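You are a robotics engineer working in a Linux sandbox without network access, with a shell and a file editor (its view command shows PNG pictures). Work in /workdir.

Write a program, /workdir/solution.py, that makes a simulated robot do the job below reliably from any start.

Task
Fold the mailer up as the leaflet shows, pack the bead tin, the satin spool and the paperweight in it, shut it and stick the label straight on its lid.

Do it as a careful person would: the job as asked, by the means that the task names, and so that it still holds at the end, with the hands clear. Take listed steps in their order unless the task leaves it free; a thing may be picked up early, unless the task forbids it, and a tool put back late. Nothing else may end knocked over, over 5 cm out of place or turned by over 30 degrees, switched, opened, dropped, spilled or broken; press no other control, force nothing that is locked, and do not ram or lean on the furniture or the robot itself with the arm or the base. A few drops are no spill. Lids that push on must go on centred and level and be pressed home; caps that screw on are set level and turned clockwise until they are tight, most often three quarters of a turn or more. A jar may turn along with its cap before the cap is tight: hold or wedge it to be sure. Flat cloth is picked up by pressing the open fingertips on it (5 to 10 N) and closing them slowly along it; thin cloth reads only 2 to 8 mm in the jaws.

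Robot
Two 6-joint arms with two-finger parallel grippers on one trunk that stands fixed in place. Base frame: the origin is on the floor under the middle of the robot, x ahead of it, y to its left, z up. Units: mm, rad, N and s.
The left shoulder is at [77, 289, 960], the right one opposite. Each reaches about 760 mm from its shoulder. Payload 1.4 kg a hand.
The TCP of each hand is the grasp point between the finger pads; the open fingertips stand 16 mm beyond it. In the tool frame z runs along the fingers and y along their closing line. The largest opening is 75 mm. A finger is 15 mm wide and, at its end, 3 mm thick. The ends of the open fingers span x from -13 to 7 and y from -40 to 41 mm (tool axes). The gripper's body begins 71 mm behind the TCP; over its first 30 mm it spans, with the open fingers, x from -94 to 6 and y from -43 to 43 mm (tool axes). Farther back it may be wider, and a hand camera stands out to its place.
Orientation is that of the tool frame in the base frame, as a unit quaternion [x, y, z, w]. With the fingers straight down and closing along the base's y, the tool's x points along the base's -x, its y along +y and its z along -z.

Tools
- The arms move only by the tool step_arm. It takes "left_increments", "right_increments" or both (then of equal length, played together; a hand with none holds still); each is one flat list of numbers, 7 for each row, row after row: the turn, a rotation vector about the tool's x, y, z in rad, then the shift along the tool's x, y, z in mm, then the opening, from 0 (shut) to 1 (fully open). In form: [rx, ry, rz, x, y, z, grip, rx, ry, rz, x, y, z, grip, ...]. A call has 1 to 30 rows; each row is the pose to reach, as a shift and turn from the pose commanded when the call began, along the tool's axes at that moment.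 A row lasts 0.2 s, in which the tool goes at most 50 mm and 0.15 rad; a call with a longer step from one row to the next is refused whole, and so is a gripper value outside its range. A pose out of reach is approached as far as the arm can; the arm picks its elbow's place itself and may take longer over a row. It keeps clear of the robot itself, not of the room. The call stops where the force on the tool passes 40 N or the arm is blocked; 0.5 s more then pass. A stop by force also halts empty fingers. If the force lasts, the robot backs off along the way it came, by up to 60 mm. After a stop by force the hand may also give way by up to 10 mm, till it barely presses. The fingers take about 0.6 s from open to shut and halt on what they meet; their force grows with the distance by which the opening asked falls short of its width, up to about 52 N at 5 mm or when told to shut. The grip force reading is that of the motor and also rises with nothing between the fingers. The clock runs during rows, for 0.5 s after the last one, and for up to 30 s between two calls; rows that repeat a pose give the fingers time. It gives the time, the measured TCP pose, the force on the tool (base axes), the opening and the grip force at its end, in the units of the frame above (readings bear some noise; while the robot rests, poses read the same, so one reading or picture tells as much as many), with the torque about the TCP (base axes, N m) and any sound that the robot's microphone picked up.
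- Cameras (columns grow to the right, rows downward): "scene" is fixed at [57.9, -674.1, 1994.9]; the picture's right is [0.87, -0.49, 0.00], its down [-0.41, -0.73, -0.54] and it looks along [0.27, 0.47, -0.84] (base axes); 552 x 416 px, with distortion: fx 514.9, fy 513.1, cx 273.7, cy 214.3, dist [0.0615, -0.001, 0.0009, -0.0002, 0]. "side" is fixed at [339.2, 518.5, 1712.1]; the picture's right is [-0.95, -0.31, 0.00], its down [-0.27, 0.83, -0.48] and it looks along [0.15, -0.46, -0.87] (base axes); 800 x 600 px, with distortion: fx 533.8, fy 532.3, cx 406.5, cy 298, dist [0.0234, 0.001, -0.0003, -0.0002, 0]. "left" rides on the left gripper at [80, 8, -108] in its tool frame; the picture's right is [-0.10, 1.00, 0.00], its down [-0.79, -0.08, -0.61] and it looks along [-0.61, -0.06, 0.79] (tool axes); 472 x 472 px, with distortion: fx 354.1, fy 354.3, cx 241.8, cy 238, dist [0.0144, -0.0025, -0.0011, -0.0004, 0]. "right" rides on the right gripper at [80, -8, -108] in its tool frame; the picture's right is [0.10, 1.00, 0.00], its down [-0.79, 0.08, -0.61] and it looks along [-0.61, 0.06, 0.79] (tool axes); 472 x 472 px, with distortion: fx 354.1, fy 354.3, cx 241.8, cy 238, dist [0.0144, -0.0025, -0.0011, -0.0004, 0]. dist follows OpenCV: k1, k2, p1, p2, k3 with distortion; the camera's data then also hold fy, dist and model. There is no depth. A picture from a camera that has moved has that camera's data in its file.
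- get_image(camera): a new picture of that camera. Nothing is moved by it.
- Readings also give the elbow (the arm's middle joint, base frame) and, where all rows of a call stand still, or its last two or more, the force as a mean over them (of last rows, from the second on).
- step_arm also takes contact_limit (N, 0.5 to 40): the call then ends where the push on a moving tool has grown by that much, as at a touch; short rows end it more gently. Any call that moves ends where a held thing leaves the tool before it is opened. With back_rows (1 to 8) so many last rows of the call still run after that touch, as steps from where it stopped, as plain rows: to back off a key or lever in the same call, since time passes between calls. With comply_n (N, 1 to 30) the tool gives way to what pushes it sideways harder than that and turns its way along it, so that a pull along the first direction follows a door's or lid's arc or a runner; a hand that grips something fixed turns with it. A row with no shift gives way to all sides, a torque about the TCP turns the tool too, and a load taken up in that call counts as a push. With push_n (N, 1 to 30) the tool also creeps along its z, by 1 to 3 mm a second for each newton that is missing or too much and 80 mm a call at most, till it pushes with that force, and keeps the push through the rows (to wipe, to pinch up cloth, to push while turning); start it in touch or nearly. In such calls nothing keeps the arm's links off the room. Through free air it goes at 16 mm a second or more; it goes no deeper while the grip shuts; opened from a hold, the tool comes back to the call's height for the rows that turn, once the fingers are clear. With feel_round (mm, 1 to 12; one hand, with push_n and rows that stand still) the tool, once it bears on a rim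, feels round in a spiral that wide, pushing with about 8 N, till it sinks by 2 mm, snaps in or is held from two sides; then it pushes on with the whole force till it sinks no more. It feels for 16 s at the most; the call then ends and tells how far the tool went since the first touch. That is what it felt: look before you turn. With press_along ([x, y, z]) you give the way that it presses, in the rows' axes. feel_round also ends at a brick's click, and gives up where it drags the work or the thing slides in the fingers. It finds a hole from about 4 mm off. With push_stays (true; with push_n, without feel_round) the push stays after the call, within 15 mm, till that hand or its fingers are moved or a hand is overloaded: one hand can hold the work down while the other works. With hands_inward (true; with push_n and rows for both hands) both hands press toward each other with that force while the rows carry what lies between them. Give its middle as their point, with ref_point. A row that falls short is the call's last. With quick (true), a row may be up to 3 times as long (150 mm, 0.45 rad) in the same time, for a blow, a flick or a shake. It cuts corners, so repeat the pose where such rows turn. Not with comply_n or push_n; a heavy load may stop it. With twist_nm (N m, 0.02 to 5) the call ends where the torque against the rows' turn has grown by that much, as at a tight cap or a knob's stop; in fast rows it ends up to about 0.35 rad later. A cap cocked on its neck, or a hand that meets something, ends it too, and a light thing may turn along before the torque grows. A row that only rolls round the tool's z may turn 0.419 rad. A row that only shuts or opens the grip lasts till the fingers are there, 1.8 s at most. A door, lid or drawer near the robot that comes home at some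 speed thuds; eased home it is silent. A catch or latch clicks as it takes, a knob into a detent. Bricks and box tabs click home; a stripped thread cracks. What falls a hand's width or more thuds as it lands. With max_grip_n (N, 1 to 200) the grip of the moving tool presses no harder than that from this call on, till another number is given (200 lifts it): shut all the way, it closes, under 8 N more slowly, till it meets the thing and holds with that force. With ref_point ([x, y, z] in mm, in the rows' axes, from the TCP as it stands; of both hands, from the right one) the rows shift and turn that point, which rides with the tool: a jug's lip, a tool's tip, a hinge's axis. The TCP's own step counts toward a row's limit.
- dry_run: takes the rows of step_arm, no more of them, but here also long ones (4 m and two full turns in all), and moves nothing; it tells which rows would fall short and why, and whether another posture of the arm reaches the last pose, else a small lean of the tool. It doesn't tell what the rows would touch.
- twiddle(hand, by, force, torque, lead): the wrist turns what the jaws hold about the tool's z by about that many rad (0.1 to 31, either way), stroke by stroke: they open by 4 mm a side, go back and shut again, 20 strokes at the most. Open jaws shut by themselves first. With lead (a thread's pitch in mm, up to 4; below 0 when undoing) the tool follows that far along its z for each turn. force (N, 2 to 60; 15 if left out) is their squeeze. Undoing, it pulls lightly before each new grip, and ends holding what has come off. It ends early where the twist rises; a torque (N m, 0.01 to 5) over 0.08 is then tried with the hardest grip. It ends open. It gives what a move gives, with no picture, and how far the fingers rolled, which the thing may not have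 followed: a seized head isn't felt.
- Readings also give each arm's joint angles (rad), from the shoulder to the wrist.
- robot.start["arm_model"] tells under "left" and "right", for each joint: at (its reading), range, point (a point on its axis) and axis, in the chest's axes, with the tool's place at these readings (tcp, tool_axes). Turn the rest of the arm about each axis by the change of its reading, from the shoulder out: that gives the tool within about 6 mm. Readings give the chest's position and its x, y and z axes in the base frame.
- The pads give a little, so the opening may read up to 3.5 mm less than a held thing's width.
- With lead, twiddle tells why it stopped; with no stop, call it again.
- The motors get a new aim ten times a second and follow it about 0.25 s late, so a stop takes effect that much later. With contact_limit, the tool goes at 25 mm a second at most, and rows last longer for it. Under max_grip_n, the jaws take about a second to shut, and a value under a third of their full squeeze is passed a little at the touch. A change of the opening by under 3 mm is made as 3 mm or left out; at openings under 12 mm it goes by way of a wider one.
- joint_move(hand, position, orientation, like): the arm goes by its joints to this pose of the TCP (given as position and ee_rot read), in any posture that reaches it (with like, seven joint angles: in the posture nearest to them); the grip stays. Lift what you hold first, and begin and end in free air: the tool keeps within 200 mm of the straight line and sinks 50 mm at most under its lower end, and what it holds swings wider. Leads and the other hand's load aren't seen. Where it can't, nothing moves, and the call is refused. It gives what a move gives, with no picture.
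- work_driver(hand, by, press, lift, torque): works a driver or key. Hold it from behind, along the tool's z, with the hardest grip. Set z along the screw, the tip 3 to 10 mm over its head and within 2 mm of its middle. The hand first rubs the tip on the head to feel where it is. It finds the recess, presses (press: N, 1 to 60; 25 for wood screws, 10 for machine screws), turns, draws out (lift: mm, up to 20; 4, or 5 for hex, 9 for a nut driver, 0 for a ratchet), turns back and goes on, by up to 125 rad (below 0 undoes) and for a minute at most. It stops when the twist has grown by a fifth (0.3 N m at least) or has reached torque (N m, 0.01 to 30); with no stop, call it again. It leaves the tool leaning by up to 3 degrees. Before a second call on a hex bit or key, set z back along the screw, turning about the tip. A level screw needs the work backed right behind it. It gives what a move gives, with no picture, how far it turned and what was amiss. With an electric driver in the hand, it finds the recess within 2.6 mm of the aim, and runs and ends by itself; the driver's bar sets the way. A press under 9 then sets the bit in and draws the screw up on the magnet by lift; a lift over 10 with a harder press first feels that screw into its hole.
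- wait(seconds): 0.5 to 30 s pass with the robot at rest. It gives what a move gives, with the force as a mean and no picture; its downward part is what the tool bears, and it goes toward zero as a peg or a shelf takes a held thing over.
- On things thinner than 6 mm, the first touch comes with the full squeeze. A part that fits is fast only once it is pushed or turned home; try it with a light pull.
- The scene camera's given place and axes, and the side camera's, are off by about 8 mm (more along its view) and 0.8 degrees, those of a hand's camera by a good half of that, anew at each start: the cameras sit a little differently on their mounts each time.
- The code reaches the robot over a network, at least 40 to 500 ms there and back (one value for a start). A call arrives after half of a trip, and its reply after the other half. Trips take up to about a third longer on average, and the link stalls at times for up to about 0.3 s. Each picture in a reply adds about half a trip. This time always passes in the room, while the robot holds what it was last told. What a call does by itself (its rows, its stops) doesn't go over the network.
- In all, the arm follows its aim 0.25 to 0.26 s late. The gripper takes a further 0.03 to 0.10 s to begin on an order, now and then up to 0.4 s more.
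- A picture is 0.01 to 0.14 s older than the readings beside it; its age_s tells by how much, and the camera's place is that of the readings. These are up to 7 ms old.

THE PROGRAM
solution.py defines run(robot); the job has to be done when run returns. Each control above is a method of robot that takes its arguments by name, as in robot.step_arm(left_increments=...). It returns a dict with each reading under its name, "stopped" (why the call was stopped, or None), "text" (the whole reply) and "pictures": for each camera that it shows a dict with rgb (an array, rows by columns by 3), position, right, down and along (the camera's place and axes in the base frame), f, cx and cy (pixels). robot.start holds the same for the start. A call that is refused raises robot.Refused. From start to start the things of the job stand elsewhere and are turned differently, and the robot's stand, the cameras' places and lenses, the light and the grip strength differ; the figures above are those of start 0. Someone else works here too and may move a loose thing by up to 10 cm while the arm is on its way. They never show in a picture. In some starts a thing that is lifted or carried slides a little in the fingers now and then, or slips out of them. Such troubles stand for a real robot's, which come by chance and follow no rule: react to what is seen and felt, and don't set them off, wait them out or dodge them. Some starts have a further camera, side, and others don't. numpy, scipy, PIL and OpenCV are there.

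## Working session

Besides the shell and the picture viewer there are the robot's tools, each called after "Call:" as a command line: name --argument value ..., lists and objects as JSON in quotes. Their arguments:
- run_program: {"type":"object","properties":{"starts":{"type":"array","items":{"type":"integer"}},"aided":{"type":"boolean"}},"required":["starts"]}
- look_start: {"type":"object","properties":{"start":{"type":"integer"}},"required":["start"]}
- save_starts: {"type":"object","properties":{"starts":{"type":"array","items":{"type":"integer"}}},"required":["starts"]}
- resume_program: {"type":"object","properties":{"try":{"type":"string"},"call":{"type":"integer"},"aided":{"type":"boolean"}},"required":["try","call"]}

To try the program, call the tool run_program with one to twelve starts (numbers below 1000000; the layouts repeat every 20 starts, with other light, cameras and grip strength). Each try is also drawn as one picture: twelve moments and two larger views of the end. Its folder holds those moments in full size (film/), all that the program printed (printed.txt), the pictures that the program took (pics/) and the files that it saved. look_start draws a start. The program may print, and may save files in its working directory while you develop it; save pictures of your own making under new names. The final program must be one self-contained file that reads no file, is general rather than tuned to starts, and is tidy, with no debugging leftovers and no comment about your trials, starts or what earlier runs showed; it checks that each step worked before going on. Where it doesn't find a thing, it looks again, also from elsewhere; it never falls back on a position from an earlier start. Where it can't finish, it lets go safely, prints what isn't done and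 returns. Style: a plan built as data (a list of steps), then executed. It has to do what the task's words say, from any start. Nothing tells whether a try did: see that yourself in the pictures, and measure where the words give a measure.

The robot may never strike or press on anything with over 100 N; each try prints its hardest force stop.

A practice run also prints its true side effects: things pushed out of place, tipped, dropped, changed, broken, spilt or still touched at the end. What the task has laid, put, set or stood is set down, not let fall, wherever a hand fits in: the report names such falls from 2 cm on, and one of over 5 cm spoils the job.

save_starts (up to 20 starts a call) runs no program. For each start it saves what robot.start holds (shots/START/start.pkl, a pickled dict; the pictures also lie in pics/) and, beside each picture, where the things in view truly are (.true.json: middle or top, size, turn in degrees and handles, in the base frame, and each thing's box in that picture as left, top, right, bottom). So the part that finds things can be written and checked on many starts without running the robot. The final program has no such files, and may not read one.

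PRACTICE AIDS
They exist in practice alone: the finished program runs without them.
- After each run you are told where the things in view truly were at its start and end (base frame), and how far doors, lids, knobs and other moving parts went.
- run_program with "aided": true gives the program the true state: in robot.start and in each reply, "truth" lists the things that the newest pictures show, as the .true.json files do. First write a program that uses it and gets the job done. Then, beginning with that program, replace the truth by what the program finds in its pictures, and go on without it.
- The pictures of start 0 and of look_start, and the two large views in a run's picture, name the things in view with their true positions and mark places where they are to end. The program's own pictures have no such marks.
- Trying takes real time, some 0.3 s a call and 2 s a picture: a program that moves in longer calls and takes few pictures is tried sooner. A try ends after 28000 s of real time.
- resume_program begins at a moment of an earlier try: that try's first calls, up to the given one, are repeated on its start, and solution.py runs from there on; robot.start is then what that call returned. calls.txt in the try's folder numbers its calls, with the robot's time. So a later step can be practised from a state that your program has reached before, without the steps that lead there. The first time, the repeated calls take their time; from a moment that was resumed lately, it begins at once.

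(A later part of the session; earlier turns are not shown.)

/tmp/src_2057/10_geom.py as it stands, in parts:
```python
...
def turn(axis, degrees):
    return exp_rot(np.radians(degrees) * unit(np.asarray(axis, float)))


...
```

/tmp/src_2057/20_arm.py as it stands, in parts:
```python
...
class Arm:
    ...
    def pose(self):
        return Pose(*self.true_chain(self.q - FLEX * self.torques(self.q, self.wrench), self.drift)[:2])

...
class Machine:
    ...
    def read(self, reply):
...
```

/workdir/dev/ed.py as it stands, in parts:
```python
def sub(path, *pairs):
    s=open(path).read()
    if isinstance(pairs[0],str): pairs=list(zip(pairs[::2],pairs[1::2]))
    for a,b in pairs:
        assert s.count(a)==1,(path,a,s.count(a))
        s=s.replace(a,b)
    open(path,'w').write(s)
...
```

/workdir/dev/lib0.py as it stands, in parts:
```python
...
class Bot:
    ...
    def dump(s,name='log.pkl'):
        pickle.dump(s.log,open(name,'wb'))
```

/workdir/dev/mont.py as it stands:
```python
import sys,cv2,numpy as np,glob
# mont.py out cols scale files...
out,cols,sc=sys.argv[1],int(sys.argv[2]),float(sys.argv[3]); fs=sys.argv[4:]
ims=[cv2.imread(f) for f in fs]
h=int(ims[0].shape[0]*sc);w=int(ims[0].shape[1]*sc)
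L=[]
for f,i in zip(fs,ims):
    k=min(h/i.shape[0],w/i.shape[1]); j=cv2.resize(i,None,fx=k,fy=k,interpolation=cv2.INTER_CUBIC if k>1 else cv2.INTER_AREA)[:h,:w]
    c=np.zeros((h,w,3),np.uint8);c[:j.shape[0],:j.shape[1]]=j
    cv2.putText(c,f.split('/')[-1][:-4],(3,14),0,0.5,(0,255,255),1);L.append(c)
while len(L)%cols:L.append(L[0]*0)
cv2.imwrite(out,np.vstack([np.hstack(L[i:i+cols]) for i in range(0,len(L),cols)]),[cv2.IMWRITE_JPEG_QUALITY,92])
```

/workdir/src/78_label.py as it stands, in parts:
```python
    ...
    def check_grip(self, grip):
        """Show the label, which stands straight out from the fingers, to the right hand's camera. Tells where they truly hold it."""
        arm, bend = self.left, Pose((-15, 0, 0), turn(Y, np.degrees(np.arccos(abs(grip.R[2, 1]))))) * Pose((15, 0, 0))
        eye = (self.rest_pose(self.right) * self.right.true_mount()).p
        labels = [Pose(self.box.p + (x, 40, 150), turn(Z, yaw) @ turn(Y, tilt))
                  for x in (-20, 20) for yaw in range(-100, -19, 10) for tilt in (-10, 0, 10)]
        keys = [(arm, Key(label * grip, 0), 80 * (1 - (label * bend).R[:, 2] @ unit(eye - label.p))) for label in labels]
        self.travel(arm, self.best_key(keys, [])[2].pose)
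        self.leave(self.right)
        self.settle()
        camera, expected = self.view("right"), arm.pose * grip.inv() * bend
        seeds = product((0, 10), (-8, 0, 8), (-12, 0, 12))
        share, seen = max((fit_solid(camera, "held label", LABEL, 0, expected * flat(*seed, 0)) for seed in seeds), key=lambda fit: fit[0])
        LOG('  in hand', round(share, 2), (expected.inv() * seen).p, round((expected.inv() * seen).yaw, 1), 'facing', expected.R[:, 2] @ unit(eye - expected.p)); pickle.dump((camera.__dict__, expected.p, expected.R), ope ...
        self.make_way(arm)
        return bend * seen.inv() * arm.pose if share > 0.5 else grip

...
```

Call:
run_program --starts '[200,203,205,210]' --aided true

```text
start 200: the program ran to its end; ended at 209 s after 103 calls; force stops 0; side effects: order label is still touched; picture: runs/108_start200/film.png
truly, at the start (base frame, mm): mailer middle [403.0, 73.0, 741.0], turned -71.0 degrees; bead tin middle [478.0, -280.0, 758.0], turned -98.0 degrees; mailer inside top [407.0, 75.0, 743.0], turned -71.0 degrees; satin spool middle [392.0, -260.0, 758.0], turned -98.0 degrees; paperweight middle [565.0, -287.0, 758.0], turned -92.0 degrees; label middle [434.0, 377.0, 815.0], turned -93.0 degrees; mailer front wall middle [322.0, 46.0, 741.0], turned to 0.0 degrees (shut 90.0, open 0.0); mailer left front ear middle [289.0, 150.0, 741.0], turned to -0.0 degrees (shut 90.0, open 0.0); mailer left outer wall middle [365.0, 187.0, 741.0], turned to -0.0 degrees (shut 90.0, open 0.0); mailer left wall top middle [354.0, 220.0, 741.0], turned to 0.0 degrees (shut 90.0, open 0.0); mailer right front ear middle [358.0, -56.0, 741.0], turned to -0.0 degrees (shut 90.0, open 0.0); mailer back wall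 middle [484.0, 101.0, 741.0], turned to -0.0 degrees (shut 90.0, open 0.0); mailer left inner wall middle [343.0, 253.0, 741.0], turned to 0.0 degrees (shut 90.0, open 0.0); mailer left back ear middle [448.0, 203.0, 741.0], turned to 0.0 degrees (shut 90.0, open 0.0); mailer right outer wall middle [441.0, -40.0, 741.0], turned to -0.0 degrees (shut 90.0, open 0.0); mailer right wall top middle [452.0, -73.0, 741.0], turned to 0.0 degrees (shut 90.0, open 0.0)
truly, at the end (base frame, mm): mailer middle [403.0, 73.0, 741.0], turned -71.0 degrees; bead tin middle [478.0, -280.0, 758.0], turned -98.0 degrees; mailer inside top [407.0, 75.0, 743.0], turned -71.0 degrees; satin spool middle [392.0, -260.0, 758.0], turned -98.0 degrees; paperweight middle [565.0, -287.0, 758.0], turned -92.0 degrees; label middle [356.0, 148.0, 879.0], turned 176.0 degrees; mailer left outer wall middle [365.0, 187.0, 741.0], turned to -0.0 degrees (shut 90.0, open 0.0); mailer left wall top middle [354.0, 220.0, 741.0], turned to 0.0 degrees (shut 90.0, open 0.0); mailer left front ear middle [289.0, 150.0, 741.0], turned to -0.0 degrees (shut 90.0, open 0.0); mailer left inner wall middle [343.0, 253.0, 741.0], turned to 0.0 degrees (shut 90.0, open 0.0); mailer left back ear middle [448.0, 203.0, 741.0], turned to 0.0 degrees (shut 90.0, open 0.0); mailer front wall middle [322.0, 46.0, 741.0], turned to 0.0 degrees (shut 90.0, open 0.0); mailer back wall middle [484.0, 101.0, 741.0], turned to -0.0 degrees (shut 90.0, open 0.0); mailer left lid wing middle [532.0, 222.0, 741.0], turned to 0.0 degrees (shut 90.0, open 0.0); label feeder middle [472.0, 375.0, 777.0], turned -93.0 degrees; mailer lid middle [564.0, 127.0, 741.0], turned to -0.0 degrees (shut 90.0, open 0.0)
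truly, parts that move: mailer front wall turns from 90 (shut) to 0 (open) degrees: 0 at the start, 0 to 0 on the way, 0 at the end; mailer left front ear turns from 90 (shut) to 0 (open) degrees: -0 at the start, -0 to -0 on the way, -0 at the end; mailer left outer wall turns from 90 (shut) to 0 (open) degrees: -0 at the start, -0 to -0 on the way, -0 at the end; mailer left wall top turns from 90 (shut) to 0 (open) degrees: 0 at the start, 0 to 0 on the way, 0 at the end; mailer right front ear turns from 90 (shut) to 0 (open) degrees: -0 at the start, -0 to -0 on the way, -0 at the end; mailer back wall turns from 90 (shut) to 0 (open) degrees: -0 at the start, -0 to -0 on the way, -0 at the end; mailer left inner wall turns from 90 (shut) to 0 (open) degrees: 0 at the start, 0 to 0 on the way, 0 at the end; mailer left back ear turns from 90 (shut) to 0 (open) degrees: 0 at the start, 0 to 0 on the way, 0 at the end
END 1 tries 161.0
EXC

start 203: the program ran to its end; ended at 219 s after 100 calls; force stops 0; side effects: order label is still touched; picture: runs/108_start203/film.png
truly, at the start (base frame, mm): mailer middle [370.0, 125.0, 741.0], turned -89.0 degrees; bead tin middle [383.0, -231.0, 758.0], turned -75.0 degrees; mailer inside top [374.0, 125.0, 743.0], turned -89.0 degrees; satin spool middle [295.0, -245.0, 758.0], turned -75.0 degrees; paperweight middle [466.0, -203.0, 758.0], turned -69.0 degrees; label middle [397.0, 457.0, 815.0], turned -113.0 degrees; mailer left outer wall middle [368.0, 245.0, 741.0], turned to -0.0 degrees (shut 90.0, open 0.0); mailer left front ear middle [284.0, 233.0, 741.0], turned to -0.0 degrees (shut 90.0, open 0.0); mailer front wall middle [285.0, 124.0, 741.0], turned to 0.0 degrees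 (shut 90.0, open 0.0); mailer left wall top middle [368.0, 280.0, 741.0], turned to 0.0 degrees (shut 90.0, open 0.0); mailer left back ear middle [453.0, 235.0, 741.0], turned to 0.0 degrees (shut 90.0, open 0.0); mailer left inner wall middle [367.0, 314.0, 741.0], turned to 0.0 degrees (shut 90.0, open 0.0); mailer back wall middle [456.0, 127.0, 741.0], turned to -0.0 degrees (shut 90.0, open 0.0); mailer right front ear middle [288.0, 15.0, 741.0], turned to -0.0 degrees (shut 90.0, open 0.0); mailer right outer wall middle [372.0, 5.0, 741.0], turned to -0.0 degrees (shut 90.0, open 0.0); mailer right inner wall middle [373.0, -64.0, 741.0], turned to 0.0 degrees (shut 90.0, open 0.0)
truly, at the end (base frame, mm): mailer middle [370.0, 125.0, 741.0], turned -89.0 degrees; bead tin middle [383.0, -231.0, 758.0], turned -75.0 degrees; mailer inside top [374.0, 125.0, 743.0], turned -89.0 degrees; satin spool middle [295.0, -245.0, 758.0], turned -75.0 degrees; paperweight middle [466.0, -203.0, 758.0], turned -69.0 degrees; label middle [376.0, 135.0, 872.0], turned 177.0 degrees; mailer left outer wall middle [368.0, 245.0, 741.0], turned to -0.0 degrees (shut 90.0, open 0.0); mailer back wall middle [456.0, 127.0, 741.0], turned to -0.0 degrees (shut 90.0, open 0.0); mailer front wall middle [285.0, 124.0, 741.0], turned to 0.0 degrees (shut 90.0, open 0.0); mailer left back ear middle [453.0, 235.0, 741.0], turned to 0.0 degrees (shut 90.0, open 0.0); mailer left front ear middle [284.0, 233.0, 741.0], turned to -0.0 degrees (shut 90.0, open 0.0); mailer left wall top middle [368.0, 280.0, 741.0], turned to 0.0 degrees (shut 90.0, open 0.0); mailer left inner wall middle [367.0, 314.0, 741.0], turned to 0.0 degrees (shut 90.0, open 0.0); mailer right outer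 wall middle [372.0, 5.0, 741.0], turned to -0.0 degrees (shut 90.0, open 0.0); mailer right back ear middle [456.0, 18.0, 741.0], turned to 0.0 degrees (shut 90.0, open 0.0); mailer lid middle [540.0, 128.0, 741.0], turned to -0.0 degrees (shut 90.0, open 0.0)
truly, parts that move: mailer left outer wall turns from 90 (shut) to 0 (open) degrees: -0 at the start, -0 to -0 on the way, -0 at the end; mailer left front ear turns from 90 (shut) to 0 (open) degrees: -0 at the start, -0 to -0 on the way, -0 at the end; mailer front wall turns from 90 (shut) to 0 (open) degrees: 0 at the start, 0 to 0 on the way, 0 at the end; mailer left wall top turns from 90 (shut) to 0 (open) degrees: 0 at the start, 0 to 0 on the way, 0 at the end; mailer left back ear turns from 90 (shut) to 0 (open) degrees: 0 at the start, 0 to 0 on the way, 0 at the end; mailer left inner wall turns from 90 (shut) to 0 (open) degrees: 0 at the start, 0 to 0 on the way, 0 at the end; mailer back wall turns from 90 (shut) to 0 (open) degrees: -0 at the start, -0 to -0 on the way, -0 at the end; mailer right front ear turns from 90 (shut) to 0 (open) degrees: -0 at the start, -0 to -0 on the way, -0 at the end
END 1 tries 176.5
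EXC

start 205: the program ran to its end; ended at 215 s after 99 calls; force stops 0; side effects: order label is still touched; picture: runs/108_start205/film.png
truly, at the start (base frame, mm): mailer middle [456.0, 39.0, 741.0], turned -70.0 degrees; bead tin middle [451.0, -263.0, 758.0], turned -81.0 degrees; mailer inside top [460.0, 40.0, 743.0], turned -70.0 degrees; satin spool middle [362.0, -267.0, 758.0], turned -81.0 degrees; paperweight middle [537.0, -245.0, 758.0], turned -75.0 degrees; label middle [385.0, 387.0, 815.0], turned -107.0 degrees; mailer left front ear middle [340.0, 112.0, 741.0], turned to -0.0 degrees (shut 90.0, open 0.0); mailer left outer wall middle [415.0, 152.0, 741.0], turned to -0.0 degrees (shut 90.0, open 0.0); mailer left wall top middle [403.0, 184.0, 741.0], turned to 0.0 degrees (shut 90.0, open 0.0); mailer front wall middle [376.0, 10.0, 741.0], turned to 0.0 degrees (shut 90.0, open 0.0); mailer left inner wall middle [391.0, 217.0, 741.0], turned to 0.0 degrees (shut 90.0, open 0.0); order picking board middle [450.0, -258.0, 744.0], turned -81.0 degrees; mailer left back ear middle [498.0, 170.0, 741.0], turned to 0.0 degrees (shut 90.0, open 0.0); mailer right front ear middle [414.0, -92.0, 741.0], turned to -0.0 degrees (shut 90.0, open 0.0); mailer back wall middle [536.0, 68.0, 741.0], turned to -0.0 degrees (shut 90.0, open 0.0); mailer right inner wall middle [520.0, -139.0, 741.0], turned to 0.0 degrees (shut 90.0, open 0.0)
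truly, at the end (base frame, mm): mailer middle [456.0, 39.0, 741.0], turned -70.0 degrees; bead tin middle [451.0, -263.0, 758.0], turned -81.0 degrees; mailer inside top [460.0, 40.0, 743.0], turned -70.0 degrees; satin spool middle [362.0, -267.0, 758.0], turned -81.0 degrees; paperweight middle [537.0, -245.0, 758.0], turned -75.0 degrees; label middle [376.0, 144.0, 876.0], turned 176.0 degrees; mailer left wall top middle [403.0, 184.0, 741.0], turned to 0.0 degrees (shut 90.0, open 0.0); mailer left inner wall middle [391.0, 217.0, 741.0], turned to 0.0 degrees (shut 90.0, open 0.0); mailer left outer wall middle [415.0, 152.0, 741.0], turned to -0.0 degrees (shut 90.0, open 0.0); mailer left front ear middle [340.0, 112.0, 741.0], turned to -0.0 degrees (shut 90.0, open 0.0); mailer left back ear middle [498.0, 170.0, 741.0], turned to 0.0 degrees (shut 90.0, open 0.0); mailer front wall middle [376.0, 10.0, 741.0], turned to 0.0 degrees (shut 90.0, open 0.0); label feeder middle [421.0, 376.0, 777.0], turned -107.0 degrees; mailer back wall middle [536.0, 68.0, 741.0], turned to -0.0 degrees (shut 90.0, open 0.0); mailer left lid wing middle [581.0, 191.0, 741.0], turned to 0.0 degrees (shut 90.0, open 0.0); mailer lid middle [615.0, 97.0, 741.0], turned to -0.0 degrees (shut 90.0, open 0.0)
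truly, parts that move: mailer left front ear turns from 90 (shut) to 0 (open) degrees: -0 at the start, -0 to -0 on the way, -0 at the end; mailer left outer wall turns from 90 (shut) to 0 (open) degrees: -0 at the start, -0 to -0 on the way, -0 at the end; mailer left wall top turns from 90 (shut) to 0 (open) degrees: 0 at the start, 0 to 0 on the way, 0 at the end; mailer front wall turns from 90 (shut) to 0 (open) degrees: 0 at the start, 0 to 0 on the way, 0 at the end; mailer left inner wall turns from 90 (shut) to 0 (open) degrees: 0 at the start, 0 to 0 on the way, 0 at the end; mailer left back ear turns from 90 (shut) to 0 (open) degrees: 0 at the start, 0 to 0 on the way, 0 at the end; mailer right front ear turns from 90 (shut) to 0 (open) degrees: -0 at the start, -0 to -0 on the way, -0 at the end; mailer back wall turns from 90 (shut) to 0 (open) degrees: -0 at the start, -0 to -0 on the way, -0 at the end
END 1 tries 167.1
EXC

start 210: the program ran to its end; ended at 195 s after 100 calls; force stops 0; side effects: order label is still touched; picture: runs/108_start210/film.png
truly, at the start (base frame, mm): mailer middle [388.0, 91.0, 741.0], turned -54.0 degrees; bead tin middle [371.0, -299.0, 758.0], turned -82.0 degrees; mailer inside top [391.0, 93.0, 743.0], turned -54.0 degrees; satin spool middle [283.0, -302.0, 758.0], turned -82.0 degrees; paperweight middle [458.0, -281.0, 758.0], turned -76.0 degrees; label middle [335.0, 354.0, 815.0], turned -77.0 degrees; mailer front wall middle [319.0, 41.0, 741.0], turned to 0.0 degrees (shut 90.0, open 0.0); mailer left front ear middle [256.0, 130.0, 741.0], turned to -0.0 degrees (shut 90.0, open 0.0); order picking board middle [371.0, -294.0, 744.0], turned -82.0 degrees; mailer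 left outer wall middle [318.0, 188.0, 741.0], turned to -0.0 degrees (shut 90.0, open 0.0); mailer right front ear middle [383.0, -47.0, 741.0], turned to -0.0 degrees (shut 90.0, open 0.0); mailer left wall top middle [298.0, 217.0, 741.0], turned to 0.0 degrees (shut 90.0, open 0.0); mailer back wall middle [458.0, 140.0, 741.0], turned to -0.0 degrees (shut 90.0, open 0.0); mailer right outer wall middle [458.0, -7.0, 741.0], turned to -0.0 degrees (shut 90.0, open 0.0); mailer left back ear middle [393.0, 228.0, 741.0], turned to 0.0 degrees (shut 90.0, open 0.0); mailer left inner wall middle [278.0, 245.0, 741.0], turned to 0.0 degrees (shut 90.0, open 0.0)
truly, at the end (base frame, mm): mailer middle [388.0, 91.0, 741.0], turned -54.0 degrees; bead tin middle [371.0, -299.0, 758.0], turned -82.0 degrees; mailer inside top [391.0, 93.0, 743.0], turned -54.0 degrees; satin spool middle [283.0, -302.0, 758.0], turned -82.0 degrees; paperweight middle [458.0, -281.0, 758.0], turned -76.0 degrees; label middle [402.0, 147.0, 869.0], turned -142.0 degrees; mailer left back ear middle [393.0, 228.0, 741.0], turned to 0.0 degrees (shut 90.0, open 0.0); mailer left outer wall middle [318.0, 188.0, 741.0], turned to -0.0 degrees (shut 90.0, open 0.0); mailer back wall middle [458.0, 140.0, 741.0], turned to -0.0 degrees (shut 90.0, open 0.0); mailer left wall top middle [298.0, 217.0, 741.0], turned to 0.0 degrees (shut 90.0, open 0.0); mailer left front ear middle [256.0, 130.0, 741.0], turned to -0.0 degrees (shut 90.0, open 0.0); mailer left inner wall middle [278.0, 245.0, 741.0], turned to 0.0 degrees (shut 90.0, open 0.0); mailer left lid wing middle [468.0, 271.0, 741.0], turned to 0.0 degrees (shut 90.0, open 0.0); mailer front wall middle [319.0, 41.0, 741.0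], turned to 0.0 degrees (shut 90.0, open 0.0); mailer lid middle [526.0, 189.0, 741.0], turned to -0.0 degrees (shut 90.0, open 0.0); label feeder middle [372.0, 362.0, 777.0], turned -77.0 degrees
truly, parts that move: mailer front wall turns from 90 (shut) to 0 (open) degrees: 0 at the start, 0 to 0 on the way, 0 at the end; mailer left front ear turns from 90 (shut) to 0 (open) degrees: -0 at the start, -0 to -0 on the way, -0 at the end; mailer left outer wall turns from 90 (shut) to 0 (open) degrees: -0 at the start, -0 to -0 on the way, -0 at the end; mailer right front ear turns from 90 (shut) to 0 (open) degrees: -0 at the start, -0 to -0 on the way, -0 at the end; mailer left wall top turns from 90 (shut) to 0 (open) degrees: 0 at the start, 0 to 0 on the way, 0 at the end; mailer back wall turns from 90 (shut) to 0 (open) degrees: -0 at the start, -0 to -0 on the way, -0 at the end; mailer right outer wall turns from 90 (shut) to 0 (open) degrees: -0 at the start, -0 to -0 on the way, -0 at the end; mailer left back ear turns from 90 (shut) to 0 (open) degrees: 0 at the start, 0 to 0 on the way, 0 at the end
END 1 tries 147.9
EXC
```

```bash
cd /workdir; for d in runs/108_*; do echo $d; tail -22 $d/log.txt | cut -c1-190; done; python3 dev/mont.py /tmp/a.png 4 0.8 $(for d in runs/108_*; do ls $d/pics/*_right.png | sort -t/ -k4 -n | tail -1; done)
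```

```text
runs/108_start200
  solid label 1.0 [450.  376.1 815. ] -3.7 ('err', array([-2.4, -0. ]), np.float64(0.2))
  best_key 8.9 left [-79.9 269.1  84.7] [ 0.4 -0.9 -0.  -0.7 -0.3 -0.7  0.6  0.2 -0.7]
94 at l at[-80.3 269.9 84.9] err[-0.8 0.8 -0.5] felt[0.1 -0.2 -0.3] op55.9 | M403,73,741 19 t0 
  label at {'centre': [434.0, 377.0, 815.0], 'size': [60.0, 90.0, 0.0], 'yaw': -93.0, 'tilt': 0, 'foot_top_z': [814.0, 816.0]} in box [-55.6 278.7  75. ] 21.0
96 shut l at[-79.6 270.8 85.7] err[-0.1 1.7 0.3] felt[0.4 -0. -0.5] op0.3 | M403,73,741 19 t0 
  label shut {'centre': [439.0, 377.0, 827.0], 'size': [60.0, 90.0, 0.0], 'yaw': -93.0, 'tilt': 0, 'foot_top_z': [815.0, 838.0]} in box [-51.  280.7  87. ] 21.0
  held [-22.8   1.5  10.7] [-23.7   0.    9.7] [ 0.7 -0.  -0.7]
98 up l at[-61.7 276.8 170.1] err[-0.8 0.5 -0.3] felt[0.2 0. -0.1] op0.3 | M403,73,741 19 t0 
  label up {'centre': [447.0, 377.0, 889.0], 'size': [60.0, 90.0, 0.0], 'yaw': -93.0, 'tilt': 53, 'foot_top_z': [853.0, 924.0]} in box [-43.7 284.  149. ] 21.0
  best_key 1.6 left [-41.4  48.3 163.3] [-0.9 -0.3 -0.1 -0.2  0.8 -0.5  0.3 -0.5 -0.8]
  in hand 0.27 [-5.1  0.6 -0. ] 9.8 facing 0.9792211147518683
Traceback (most recent call last):
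  File "solution.py", line 2437, in run
    experiment(j)
    ~~~~~~~~~~^^^
  File "solution.py", line 2593, in experiment
    new = j.check_grip(wrong)
  File "solution.py", line 2159, in check_grip
    LOG('  in hand', round(share, 2), (expected.inv() * seen).p, round((expected.inv() * seen).yaw, 1), 'facing', expected.R[:, 2] @ unit(eye - expected.p)); pickle.dump((camera.__dict__, ex
                                                                                                                                                              ~~~~~~~~~~~^^^^^^^^^^^^^^^^^^^^^
_pickle.PicklingError: Can't pickle <class '<run_path>.Pose'>: import of module '<run_path>' failed

runs/108_start203
  solid label 0.97 [398.5 463.8 815. ] -24.1 ('err', array([ 1.2, -1.4]), np.float64(-0.1))
  best_key 7.9 left [-166.3  335.    83.5] [ 0.  -1.  -0.  -0.7 -0.  -0.8  0.8  0.  -0.7]
91 at l at[-166.6 335.6  83.8] err[-0.7 0.4 0.4] felt[0. -0.4 -0.5] op56.0 | M370,125,741 1 t0 
  label at {'centre': [397.0, 457.0, 815.0], 'size': [60.0, 90.0, 0.0], 'yaw': -113.0, 'tilt': 0, 'foot_top_z': [814.0, 816.0]} in box [-143.2  336.3   75. ] 1.0
93 shut l at[-165.5 336.6  88.8] err[0.5 1.4 5.5] felt[1.3 0.2 -2.1] op0.2 | M370,125,741 1 t0 
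  label shut {'centre': [407.0, 454.0, 825.0], 'size': [60.0, 90.0, 0.0], 'yaw': -114.0, 'tilt': 0, 'foot_top_z': [815.0, 835.0]} in box [-132.9  337.6   85. ] 0.0
  held [-23.9   1.5  13.8] [-24.8   0.    8.5] [ 0.8  0.  -0.7]
95 up l at[-147.2 335.8 167.6] err[-1.3 0.3 -0.8] felt[0.9 0.2 -0.7] op0.2 | M370,125,741 1 t0 
  label up {'centre': [415.0, 449.0, 882.0], 'size': [60.0, 90.0, 0.0], 'yaw': -114.0, 'tilt': 46, 'foot_top_z': [850.0, 914.0]} in box [-123.5  336.3  142. ] 0.0
  best_key 2.1 left [-41.7  49.5 162.4] [-0.9 -0.4 -0.1 -0.2  0.8 -0.6  0.3 -0.6 -0.8]
  in hand 0.35 [7.  3.4 0. ] 9.6 facing 0.9756725019322747
Traceback (most recent call last):
  File "solution.py", line 2437, in run
    experiment(j)
    ~~~~~~~~~~^^^
  File "solution.py", line 2593, in experiment
    new = j.check_grip(wrong)
  File "solution.py", line 2159, in check_grip
    LOG('  in hand', round(share, 2), (expected.inv() * seen).p, round((expected.inv() * seen).yaw, 1), 'facing', expected.R[:, 2] @ unit(eye - expected.p)); pickle.dump((camera.__dict__, ex
                                                                                                                                                              ~~~~~~~~~~~^^^^^^^^^^^^^^^^^^^^^
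_pickle.PicklingError: Can't pickle <class '<run_path>.Pose'>: import of module '<run_path>' failed

runs/108_start205
  solid label 1.0 [381.2 386.8 815. ] -16.9 ('err', array([0.7, 0.2]), np.float64(0.0))
  best_key 7.9 left [-149.2  254.8   83.5] [ 0.1 -1.  -0.  -0.6 -0.1 -0.8  0.7  0.1 -0.7]
90 at l at[-149.2 254.5  82.8] err[-0.6 -0.6 -1.3] felt[-0.3 0.1 0.4] op55.9 | M456,39,741 20 t0 
  label at {'centre': [385.0, 387.0, 815.0], 'size': [60.0, 90.0, 0.0], 'yaw': -107.0, 'tilt': 0, 'foot_top_z': [814.0, 816.0]} in box [-125.2  257.8   75. ] 8.0
92 shut l at[-146.4 256.1  88.9] err[2.2 1.1 4.8] felt[-0.5 0.1 -0.8] op0.1 | M456,39,741 20 t0 
  label shut {'centre': [395.0, 384.0, 825.0], 'size': [60.0, 90.0, 0.0], 'yaw': -107.0, 'tilt': 0, 'foot_top_z': [815.0, 835.0]} in box [-114.9  259.3   85. ] 8.0
  held [-21.9   0.9  13.9] [-24.8   0.    8.5] [ 0.8 -0.  -0.7]
94 up l at[-128.7 259.  167.8] err[0.1 1.1 -1.3] felt[-0.3 -0.2 -0.1] op0.1 | M456,39,741 20 t0 
  label up {'centre': [404.0, 384.0, 883.0], 'size': [60.0, 90.0, 0.0], 'yaw': -107.0, 'tilt': 47, 'foot_top_z': [851.0, 915.0]} in box [-106.7  263.1  143. ] 8.0
  best_key 1.5 left [-41.7  49.5 162.4] [-0.9 -0.4 -0.1 -0.2  0.8 -0.6  0.3 -0.6 -0.8]
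  in hand 0.33 [ 5.5  5.  -0. ] 9.9 facing 0.9807075080136187
Traceback (most recent call last):
  File "solution.py", line 2437, in run
    experiment(j)
    ~~~~~~~~~~^^^
  File "solution.py", line 2593, in experiment
    new = j.check_grip(wrong)
  File "solution.py", line 2159, in check_grip
    LOG('  in hand', round(share, 2), (expected.inv() * seen).p, round((expected.inv() * seen).yaw, 1), 'facing', expected.R[:, 2] @ unit(eye - expected.p)); pickle.dump((camera.__dict__, ex
                                                                                                                                                              ~~~~~~~~~~~^^^^^^^^^^^^^^^^^^^^^
_pickle.PicklingError: Can't pickle <class '<run_path>.Pose'>: import of module '<run_path>' failed

runs/108_start210
  best_key 10.7 left [-164.   198.4   84.7] [-0.7  0.7  0.2  0.6  0.4  0.7  0.4  0.6 -0.7]
91 at l at[-164.5 199.3  83.7] err[-1.9 0.1 -0.7] felt[0.4 -0.  0. ] op56.1 | M388,91,741 36 t0 
  label at {'centre': [335.0, 354.0, 815.0], 'size': [60.0, 90.0, 0.0], 'yaw': -77.0, 'tilt': 0, 'foot_top_z': [814.0, 816.0]} in box [-144.8  213.6   75. ] 36.0
93 shut l at[-161.2 202.6  89. ] err[1.4 3.3 4.6] felt[-0.6 -2. -0.1] op0.3 | M388,91,741 36 t0 
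  label shut {'centre': [348.0, 357.0, 826.0], 'size': [60.0, 90.0, 0.0], 'yaw': -77.0, 'tilt': 0, 'foot_top_z': [815.0, 837.0]} in box [-134.   221.4   86. ] 36.0
  held [-19.    1.7  14. ] [-23.7   0.    9.7] [ 0.6  0.3 -0.7]
95 up l at[-147.4 211.7 168.2] err[-0.9 0.7 -1.2] felt[-1.1 -2.2 1.6] op0.3 | M388,91,741 36 t0 
  label up {'centre': [353.0, 356.0, 882.0], 'size': [60.0, 90.0, 0.0], 'yaw': -78.0, 'tilt': 53, 'foot_top_z': [847.0, 918.0]} in box [-129.1  222.4  142. ] 35.0
  best_key 30.9 left [-18.5  57.4 159.3] [ 0.3  0.9  0.3  0.6 -0.4  0.7  0.7 -0.  -0.7]
  off aim left [  1.1   2.9  13.3 -11.9  -1.5  -1.1]
  in hand 0.28 [ 3.9 -1.4  0. ] 9.3 facing 0.7119694999471557
Traceback (most recent call last):
  File "solution.py", line 2437, in run
    experiment(j)
    ~~~~~~~~~~^^^
  File "solution.py", line 2593, in experiment
    new = j.check_grip(wrong)
  File "solution.py", line 2159, in check_grip
    LOG('  in hand', round(share, 2), (expected.inv() * seen).p, round((expected.inv() * seen).yaw, 1), 'facing', expected.R[:, 2] @ unit(eye - expected.p)); pickle.dump((camera.__dict__, ex
                                                                                                                                                              ~~~~~~~~~~~^^^^^^^^^^^^^^^^^^^^^
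_pickle.PicklingError: Can't pickle <class '<run_path>.Pose'>: import of module '<run_path>' failed
```

View /tmp/a.png

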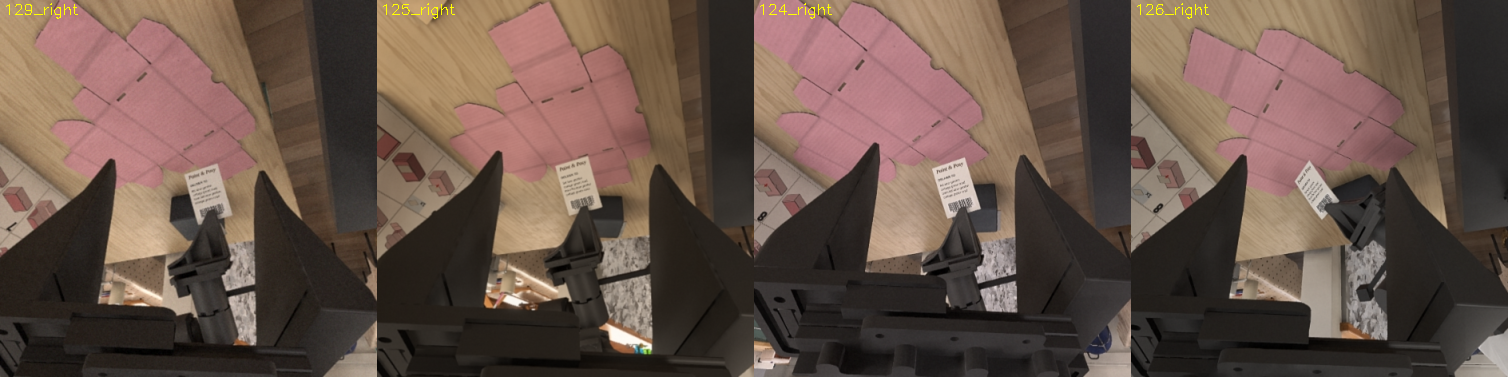

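```bash
cd /workdir; cat > /tmp/p.py <<'E'
exec(open('dev/ed.py').read())
sub('src/78_label.py',"; pickle.dump((camera.__dict__, expected.p, expected.R), open(f'held_{self.robot.n}.pkl', 'wb'))","; pickle.dump((camera.pose.p, camera.pose.R, expected.p, expected.R), open(f'held_{self.robot.n}.pkl', 'wb'))",
"        seeds = product(","        camera.free[1:-1, 1:-1] = 1\n        seeds = product(",
"(x, 40, 150), turn(Z, yaw) @ turn(Y, tilt))\n                  for x in (-20, 20) for yaw","(x, y, 160), turn(Z, yaw) @ turn(Y, tilt))\n                  for x, y in ((-20, 10), (10, 10), (10, 40)) for yaw")
E
python3 /tmp/p.py; ./build.sh dev/e2.py
```

```text
(no output)
```

Call:
run_program --starts '[200,203,210,211]' --aided true

```text
start 200: the program ran to its end; ended at 344 s after 174 calls; force stops 0; side effects: order label is still touched; picture: runs/109_start200/film.png
truly, at the start (base frame, mm): mailer middle [403.0, 73.0, 741.0], turned -71.0 degrees; bead tin middle [478.0, -280.0, 758.0], turned -98.0 degrees; mailer inside top [407.0, 75.0, 743.0], turned -71.0 degrees; satin spool middle [392.0, -260.0, 758.0], turned -98.0 degrees; paperweight middle [565.0, -287.0, 758.0], turned -92.0 degrees; label middle [434.0, 377.0, 815.0], turned -93.0 degrees; mailer front wall middle [322.0, 46.0, 741.0], turned to 0.0 degrees (shut 90.0, open 0.0); mailer left front ear middle [289.0, 150.0, 741.0], turned to -0.0 degrees (shut 90.0, open 0.0); mailer left outer wall middle [365.0, 187.0, 741.0], turned to -0.0 degrees (shut 90.0, open 0.0); mailer left wall top middle [354.0, 220.0, 741.0], turned to 0.0 degrees (shut 90.0, open 0.0); mailer right front ear middle [358.0, -56.0, 741.0], turned to -0.0 degrees (shut 90.0, open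 0.0); mailer back wall middle [484.0, 101.0, 741.0], turned to -0.0 degrees (shut 90.0, open 0.0); mailer left inner wall middle [343.0, 253.0, 741.0], turned to 0.0 degrees (shut 90.0, open 0.0); mailer left back ear middle [448.0, 203.0, 741.0], turned to 0.0 degrees (shut 90.0, open 0.0); mailer right outer wall middle [441.0, -40.0, 741.0], turned to -0.0 degrees (shut 90.0, open 0.0); mailer right wall top middle [452.0, -73.0, 741.0], turned to 0.0 degrees (shut 90.0, open 0.0)
truly, at the end (base frame, mm): mailer middle [403.0, 73.0, 741.0], turned -71.0 degrees; bead tin middle [476.0, -280.0, 758.0], turned -98.0 degrees; mailer inside top [407.0, 75.0, 743.0], turned -71.0 degrees; satin spool middle [392.0, -261.0, 758.0], turned -97.0 degrees; paperweight middle [550.0, -261.0, 758.0], turned -91.0 degrees; label middle [285.0, 507.0, 928.0], turned -168.0 degrees; order picking board middle [478.0, -275.0, 744.0], turned -98.0 degrees; mailer right inner wall middle [463.0, -106.0, 741.0], turned to 0.0 degrees (shut 90.0, open 0.0); mailer right wall top middle [452.0, -73.0, 741.0], turned to 0.0 degrees (shut 90.0, open 0.0); mailer right outer wall middle [441.0, -40.0, 741.0], turned to -0.0 degrees (shut 90.0, open 0.0); mailer right front ear middle [358.0, -56.0, 741.0], turned to -0.0 degrees (shut 90.0, open 0.0); label feeder middle [472.0, 375.0, 777.0], turned -93.0 degrees; mailer right back ear middle [518.0, -3.0, 741.0], turned to 0.0 degrees (shut 90.0, open 0.0); mailer left inner wall middle [343.0, 253.0, 741.0], turned to 0.0 degrees (shut 90.0, open 0.0); mailer left wall top middle [354.0, 220.0, 741.0], turned to 0.0 degrees (shut 90.0, open 0.0); mailer right lid wing middle [596.0, 32.0, 741.0], turned to 0.0 degrees (shut 90.0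, open 0.0)
truly, parts that move: mailer front wall turns from 90 (shut) to 0 (open) degrees: 0 at the start, 0 to 0 on the way, 0 at the end; mailer left front ear turns from 90 (shut) to 0 (open) degrees: -0 at the start, -0 to -0 on the way, -0 at the end; mailer left outer wall turns from 90 (shut) to 0 (open) degrees: -0 at the start, -0 to -0 on the way, -0 at the end; mailer left wall top turns from 90 (shut) to 0 (open) degrees: 0 at the start, 0 to 0 on the way, 0 at the end; mailer right front ear turns from 90 (shut) to 0 (open) degrees: -0 at the start, -0 to -0 on the way, -0 at the end; mailer back wall turns from 90 (shut) to 0 (open) degrees: -0 at the start, -0 to -0 on the way, -0 at the end; mailer left inner wall turns from 90 (shut) to 0 (open) degrees: 0 at the start, 0 to 0 on the way, 0 at the end; mailer left back ear turns from 90 (shut) to 0 (open) degrees: 0 at the start, 0 to 0 on the way, 0 at the end
END 1 tries 160.2

start 203: the program ran to its end; ended at 444 s after 212 calls; force stops 0; side effects: none; picture: runs/109_start203/film.png
truly, at the start (base frame, mm): mailer middle [370.0, 125.0, 741.0], turned -89.0 degrees; bead tin middle [383.0, -231.0, 758.0], turned -75.0 degrees; mailer inside top [374.0, 125.0, 743.0], turned -89.0 degrees; satin spool middle [295.0, -245.0, 758.0], turned -75.0 degrees; paperweight middle [466.0, -203.0, 758.0], turned -69.0 degrees; label middle [397.0, 457.0, 815.0], turned -113.0 degrees; mailer left outer wall middle [368.0, 245.0, 741.0], turned to -0.0 degrees (shut 90.0, open 0.0); mailer left front ear middle [284.0, 233.0, 741.0], turned to -0.0 degrees (shut 90.0, open 0.0); mailer front wall middle [285.0, 124.0, 741.0], turned to 0.0 degrees (shut 90.0, open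 0.0); mailer left wall top middle [368.0, 280.0, 741.0], turned to 0.0 degrees (shut 90.0, open 0.0); mailer left back ear middle [453.0, 235.0, 741.0], turned to 0.0 degrees (shut 90.0, open 0.0); mailer left inner wall middle [367.0, 314.0, 741.0], turned to 0.0 degrees (shut 90.0, open 0.0); mailer back wall middle [456.0, 127.0, 741.0], turned to -0.0 degrees (shut 90.0, open 0.0); mailer right front ear middle [288.0, 15.0, 741.0], turned to -0.0 degrees (shut 90.0, open 0.0); mailer right outer wall middle [372.0, 5.0, 741.0], turned to -0.0 degrees (shut 90.0, open 0.0); mailer right inner wall middle [373.0, -64.0, 741.0], turned to 0.0 degrees (shut 90.0, open 0.0)
truly, at the end (base frame, mm): mailer middle [370.0, 125.0, 741.0], turned -89.0 degrees; bead tin middle [382.0, -229.0, 758.0], turned -75.0 degrees; mailer inside top [374.0, 125.0, 743.0], turned -89.0 degrees; satin spool middle [295.0, -245.0, 758.0], turned -75.0 degrees; paperweight middle [465.0, -204.0, 758.0], turned -69.0 degrees; label middle [304.0, 502.0, 924.0], turned -169.0 degrees; order picking board middle [381.0, -226.0, 744.0], turned -75.0 degrees; mailer right inner wall middle [373.0, -64.0, 741.0], turned to 0.0 degrees (shut 90.0, open 0.0); mailer right wall top middle [373.0, -30.0, 741.0], turned to 0.0 degrees (shut 90.0, open 0.0); label feeder middle [432.0, 442.0, 777.0], turned -113.0 degrees; mailer right outer wall middle [372.0, 5.0, 741.0], turned to -0.0 degrees (shut 90.0, open 0.0); mailer right back ear middle [456.0, 18.0, 741.0], turned to 0.0 degrees (shut 90.0, open 0.0); mailer right front ear middle [288.0, 15.0, 741.0], turned to -0.0 degrees (shut 90.0, open 0.0); mailer left inner wall middle [367.0, 314.0, 741.0], turned to 0.0 degrees (shut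 90.0, open 0.0); mailer left wall top middle [368.0, 280.0, 741.0], turned to 0.0 degrees (shut 90.0, open 0.0); mailer right lid wing middle [541.0, 28.0, 741.0], turned to 0.0 degrees (shut 90.0, open 0.0)
truly, parts that move: mailer left outer wall turns from 90 (shut) to 0 (open) degrees: -0 at the start, -0 to -0 on the way, -0 at the end; mailer left front ear turns from 90 (shut) to 0 (open) degrees: -0 at the start, -0 to -0 on the way, -0 at the end; mailer front wall turns from 90 (shut) to 0 (open) degrees: 0 at the start, 0 to 0 on the way, 0 at the end; mailer left wall top turns from 90 (shut) to 0 (open) degrees: 0 at the start, 0 to 0 on the way, 0 at the end; mailer left back ear turns from 90 (shut) to 0 (open) degrees: 0 at the start, 0 to 0 on the way, 0 at the end; mailer left inner wall turns from 90 (shut) to 0 (open) degrees: 0 at the start, 0 to 0 on the way, 0 at the end; mailer back wall turns from 90 (shut) to 0 (open) degrees: -0 at the start, -0 to -0 on the way, -0 at the end; mailer right front ear turns from 90 (shut) to 0 (open) degrees: -0 at the start, -0 to -0 on the way, -0 at the end
END 1 tries 178.3

start 210: the program ran to its end; ended at 375 s after 202 calls; force stops 0; side effects: order label is still touched; picture: runs/109_start210/film.png
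truly, at the start (base frame, mm): mailer middle [388.0, 91.0, 741.0], turned -54.0 degrees; bead tin middle [371.0, -299.0, 758.0], turned -82.0 degrees; mailer inside top [391.0, 93.0, 743.0], turned -54.0 degrees; satin spool middle [283.0, -302.0, 758.0], turned -82.0 degrees; paperweight middle [458.0, -281.0, 758.0], turned -76.0 degrees; label middle [335.0, 354.0, 815.0], turned -77.0 degrees; mailer front wall middle [319.0, 41.0, 741.0], turned to 0.0 degrees (shut 90.0, open 0.0); mailer left front ear middle [256.0, 130.0, 741.0], turned to -0.0 degrees (shut 90.0, open 0.0); order picking board middle [371.0, -294.0, 744.0], turned -82.0 degrees; mailer left outer wall middle [318.0, 188.0, 741.0], turned to -0.0 degrees (shut 90.0, open 0.0); mailer right front ear middle [383.0, -47.0, 741.0], turned to -0.0 degrees (shut 90.0, open 0.0); mailer left wall top middle [298.0, 217.0, 741.0], turned to 0.0 degrees (shut 90.0, open 0.0); mailer back wall middle [458.0, 140.0, 741.0], turned to -0.0 degrees (shut 90.0, open 0.0); mailer right outer wall middle [458.0, -7.0, 741.0], turned to -0.0 degrees (shut 90.0, open 0.0); mailer left back ear middle [393.0, 228.0, 741.0], turned to 0.0 degrees (shut 90.0, open 0.0); mailer left inner wall middle [278.0, 245.0, 741.0], turned to 0.0 degrees (shut 90.0, open 0.0)
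truly, at the end (base frame, mm): mailer middle [388.0, 91.0, 741.0], turned -54.0 degrees; bead tin middle [371.0, -299.0, 758.0], turned -82.0 degrees; mailer inside top [391.0, 93.0, 743.0], turned -54.0 degrees; satin spool middle [284.0, -301.0, 758.0], turned -82.0 degrees; paperweight middle [458.0, -281.0, 758.0], turned -76.0 degrees; label middle [222.0, 244.0, 1005.0], turned -68.0 degrees; mailer left inner wall middle [278.0, 245.0, 741.0], turned to 0.0 degrees (shut 90.0, open 0.0); label feeder middle [372.0, 362.0, 777.0], turned -77.0 degrees; mailer left wall top middle [298.0, 217.0, 741.0], turned to 0.0 degrees (shut 90.0, open 0.0); mailer left outer wall middle [318.0, 188.0, 741.0], turned to -0.0 degrees (shut 90.0, open 0.0); mailer left front ear middle [256.0, 130.0, 741.0], turned to -0.0 degrees (shut 90.0, open 0.0); mailer left back ear middle [393.0, 228.0, 741.0], turned to 0.0 degrees (shut 90.0, open 0.0); mailer right front ear middle [383.0, -47.0, 741.0], turned to -0.0 degrees (shut 90.0, open 0.0); mailer front wall middle [319.0, 41.0, 741.0], turned to 0.0 degrees (shut 90.0, open 0.0); mailer left lid wing middle [468.0, 271.0, 741.0], turned to 0.0 degrees (shut 90.0, open 0.0); order picking board middle [371.0, -294.0, 744.0], turned -82.0 degrees
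truly, parts that move: mailer front wall turns from 90 (shut) to 0 (open) degrees: 0 at the start, 0 to 0 on the way, 0 at the end; mailer left front ear turns from 90 (shut) to 0 (open) degrees: -0 at the start, -0 to -0 on the way, -0 at the end; mailer left outer wall turns from 90 (shut) to 0 (open) degrees: -0 at the start, -0 to -0 on the way, -0 at the end; mailer right front ear turns from 90 (shut) to 0 (open) degrees: -0 at the start, -0 to -0 on the way, -0 at the end; mailer left wall top turns from 90 (shut) to 0 (open) degrees: 0 at the start, 0 to 0 on the way, 0 at the end; mailer back wall turns from 90 (shut) to 0 (open) degrees: -0 at the start, -0 to -0 on the way, -0 at the end; mailer right outer wall turns from 90 (shut) to 0 (open) degrees: -0 at the start, -0 to -0 on the way, -0 at the end; mailer left back ear turns from 90 (shut) to 0 (open) degrees: 0 at the start, 0 to 0 on the way, 0 at the end
END 1 tries 156.4

start 211: the program ran to its end; ended at 342 s after 197 calls; force stops 0; side effects: order label is still touched; picture: runs/109_start211/film.png
truly, at the start (base frame, mm): mailer middle [301.0, 65.0, 741.0], turned -95.0 degrees; bead tin middle [361.0, -258.0, 758.0], turned -88.0 degrees; mailer inside top [305.0, 64.0, 743.0], turned -95.0 degrees; satin spool middle [273.0, -252.0, 758.0], turned -88.0 degrees; paperweight middle [449.0, -249.0, 758.0], turned -82.0 degrees; label middle [335.0, 397.0, 815.0], turned -97.0 degrees; order picking board middle [361.0, -253.0, 744.0], turned -88.0 degrees; mailer left outer wall middle [311.0, 184.0, 741.0], turned to -0.0 degrees (shut 90.0, open 0.0); mailer right inner wall middle [286.0, -124.0, 741.0], turned to 0.0 degrees (shut 90.0, open 0.0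); mailer front wall middle [216.0, 71.0, 741.0], turned to 0.0 degrees (shut 90.0, open 0.0); mailer right wall top middle [289.0, -90.0, 741.0], turned to 0.0 degrees (shut 90.0, open 0.0); mailer left front ear middle [226.0, 180.0, 741.0], turned to -0.0 degrees (shut 90.0, open 0.0); mailer back wall middle [387.0, 58.0, 741.0], turned to -0.0 degrees (shut 90.0, open 0.0); mailer left back ear middle [394.0, 166.0, 741.0], turned to 0.0 degrees (shut 90.0, open 0.0); mailer left wall top middle [314.0, 219.0, 741.0], turned to 0.0 degrees (shut 90.0, open 0.0); mailer right back ear middle [377.0, -50.0, 741.0], turned to 0.0 degrees (shut 90.0, open 0.0)
truly, at the end (base frame, mm): mailer middle [301.0, 65.0, 741.0], turned -95.0 degrees; bead tin middle [361.0, -258.0, 758.0], turned -88.0 degrees; mailer inside top [305.0, 64.0, 743.0], turned -95.0 degrees; satin spool middle [270.0, -252.0, 758.0], turned -87.0 degrees; paperweight middle [447.0, -250.0, 758.0], turned -82.0 degrees; label middle [304.0, 293.0, 991.0], turned 114.0 degrees; mailer left inner wall middle [316.0, 253.0, 741.0], turned to 0.0 degrees (shut 90.0, open 0.0); label feeder middle [373.0, 392.0, 777.0], turned -97.0 degrees; mailer left wall top middle [314.0, 219.0, 741.0], turned to 0.0 degrees (shut 90.0, open 0.0); mailer left front ear middle [226.0, 180.0, 741.0], turned to -0.0 degrees (shut 90.0, open 0.0); mailer left outer wall middle [311.0, 184.0, 741.0], turned to -0.0 degrees (shut 90.0, open 0.0); mailer right inner wall middle [286.0, -124.0, 741.0], turned to 0.0 degrees (shut 90.0, open 0.0); mailer right wall top middle [289.0, -90.0, 741.0], turned to 0.0 degrees (shut 90.0, open 0.0); mailer right outer wall middle [292.0, -55.0, 741.0], turned to -0.0 degrees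 (shut 90.0, open 0.0); mailer left back ear middle [394.0, 166.0, 741.0], turned to 0.0 degrees (shut 90.0, open 0.0); mailer right front ear middle [209.0, -37.0, 741.0], turned to -0.0 degrees (shut 90.0, open 0.0)
truly, parts that move: mailer left outer wall turns from 90 (shut) to 0 (open) degrees: -0 at the start, -0 to -0 on the way, -0 at the end; mailer right inner wall turns from 90 (shut) to 0 (open) degrees: 0 at the start, 0 to 0 on the way, 0 at the end; mailer front wall turns from 90 (shut) to 0 (open) degrees: 0 at the start, 0 to 0 on the way, 0 at the end; mailer right wall top turns from 90 (shut) to 0 (open) degrees: 0 at the start, 0 to 0 on the way, 0 at the end; mailer left front ear turns from 90 (shut) to 0 (open) degrees: -0 at the start, -0 to -0 on the way, -0 at the end; mailer back wall turns from 90 (shut) to 0 (open) degrees: -0 at the start, -0 to -0 on the way, -0 at the end; mailer left back ear turns from 90 (shut) to 0 (open) degrees: 0 at the start, 0 to 0 on the way, 0 at the end; mailer left wall top turns from 90 (shut) to 0 (open) degrees: 0 at the start, 0 to 0 on the way, 0 at the end
END 1 tries 150.5
```

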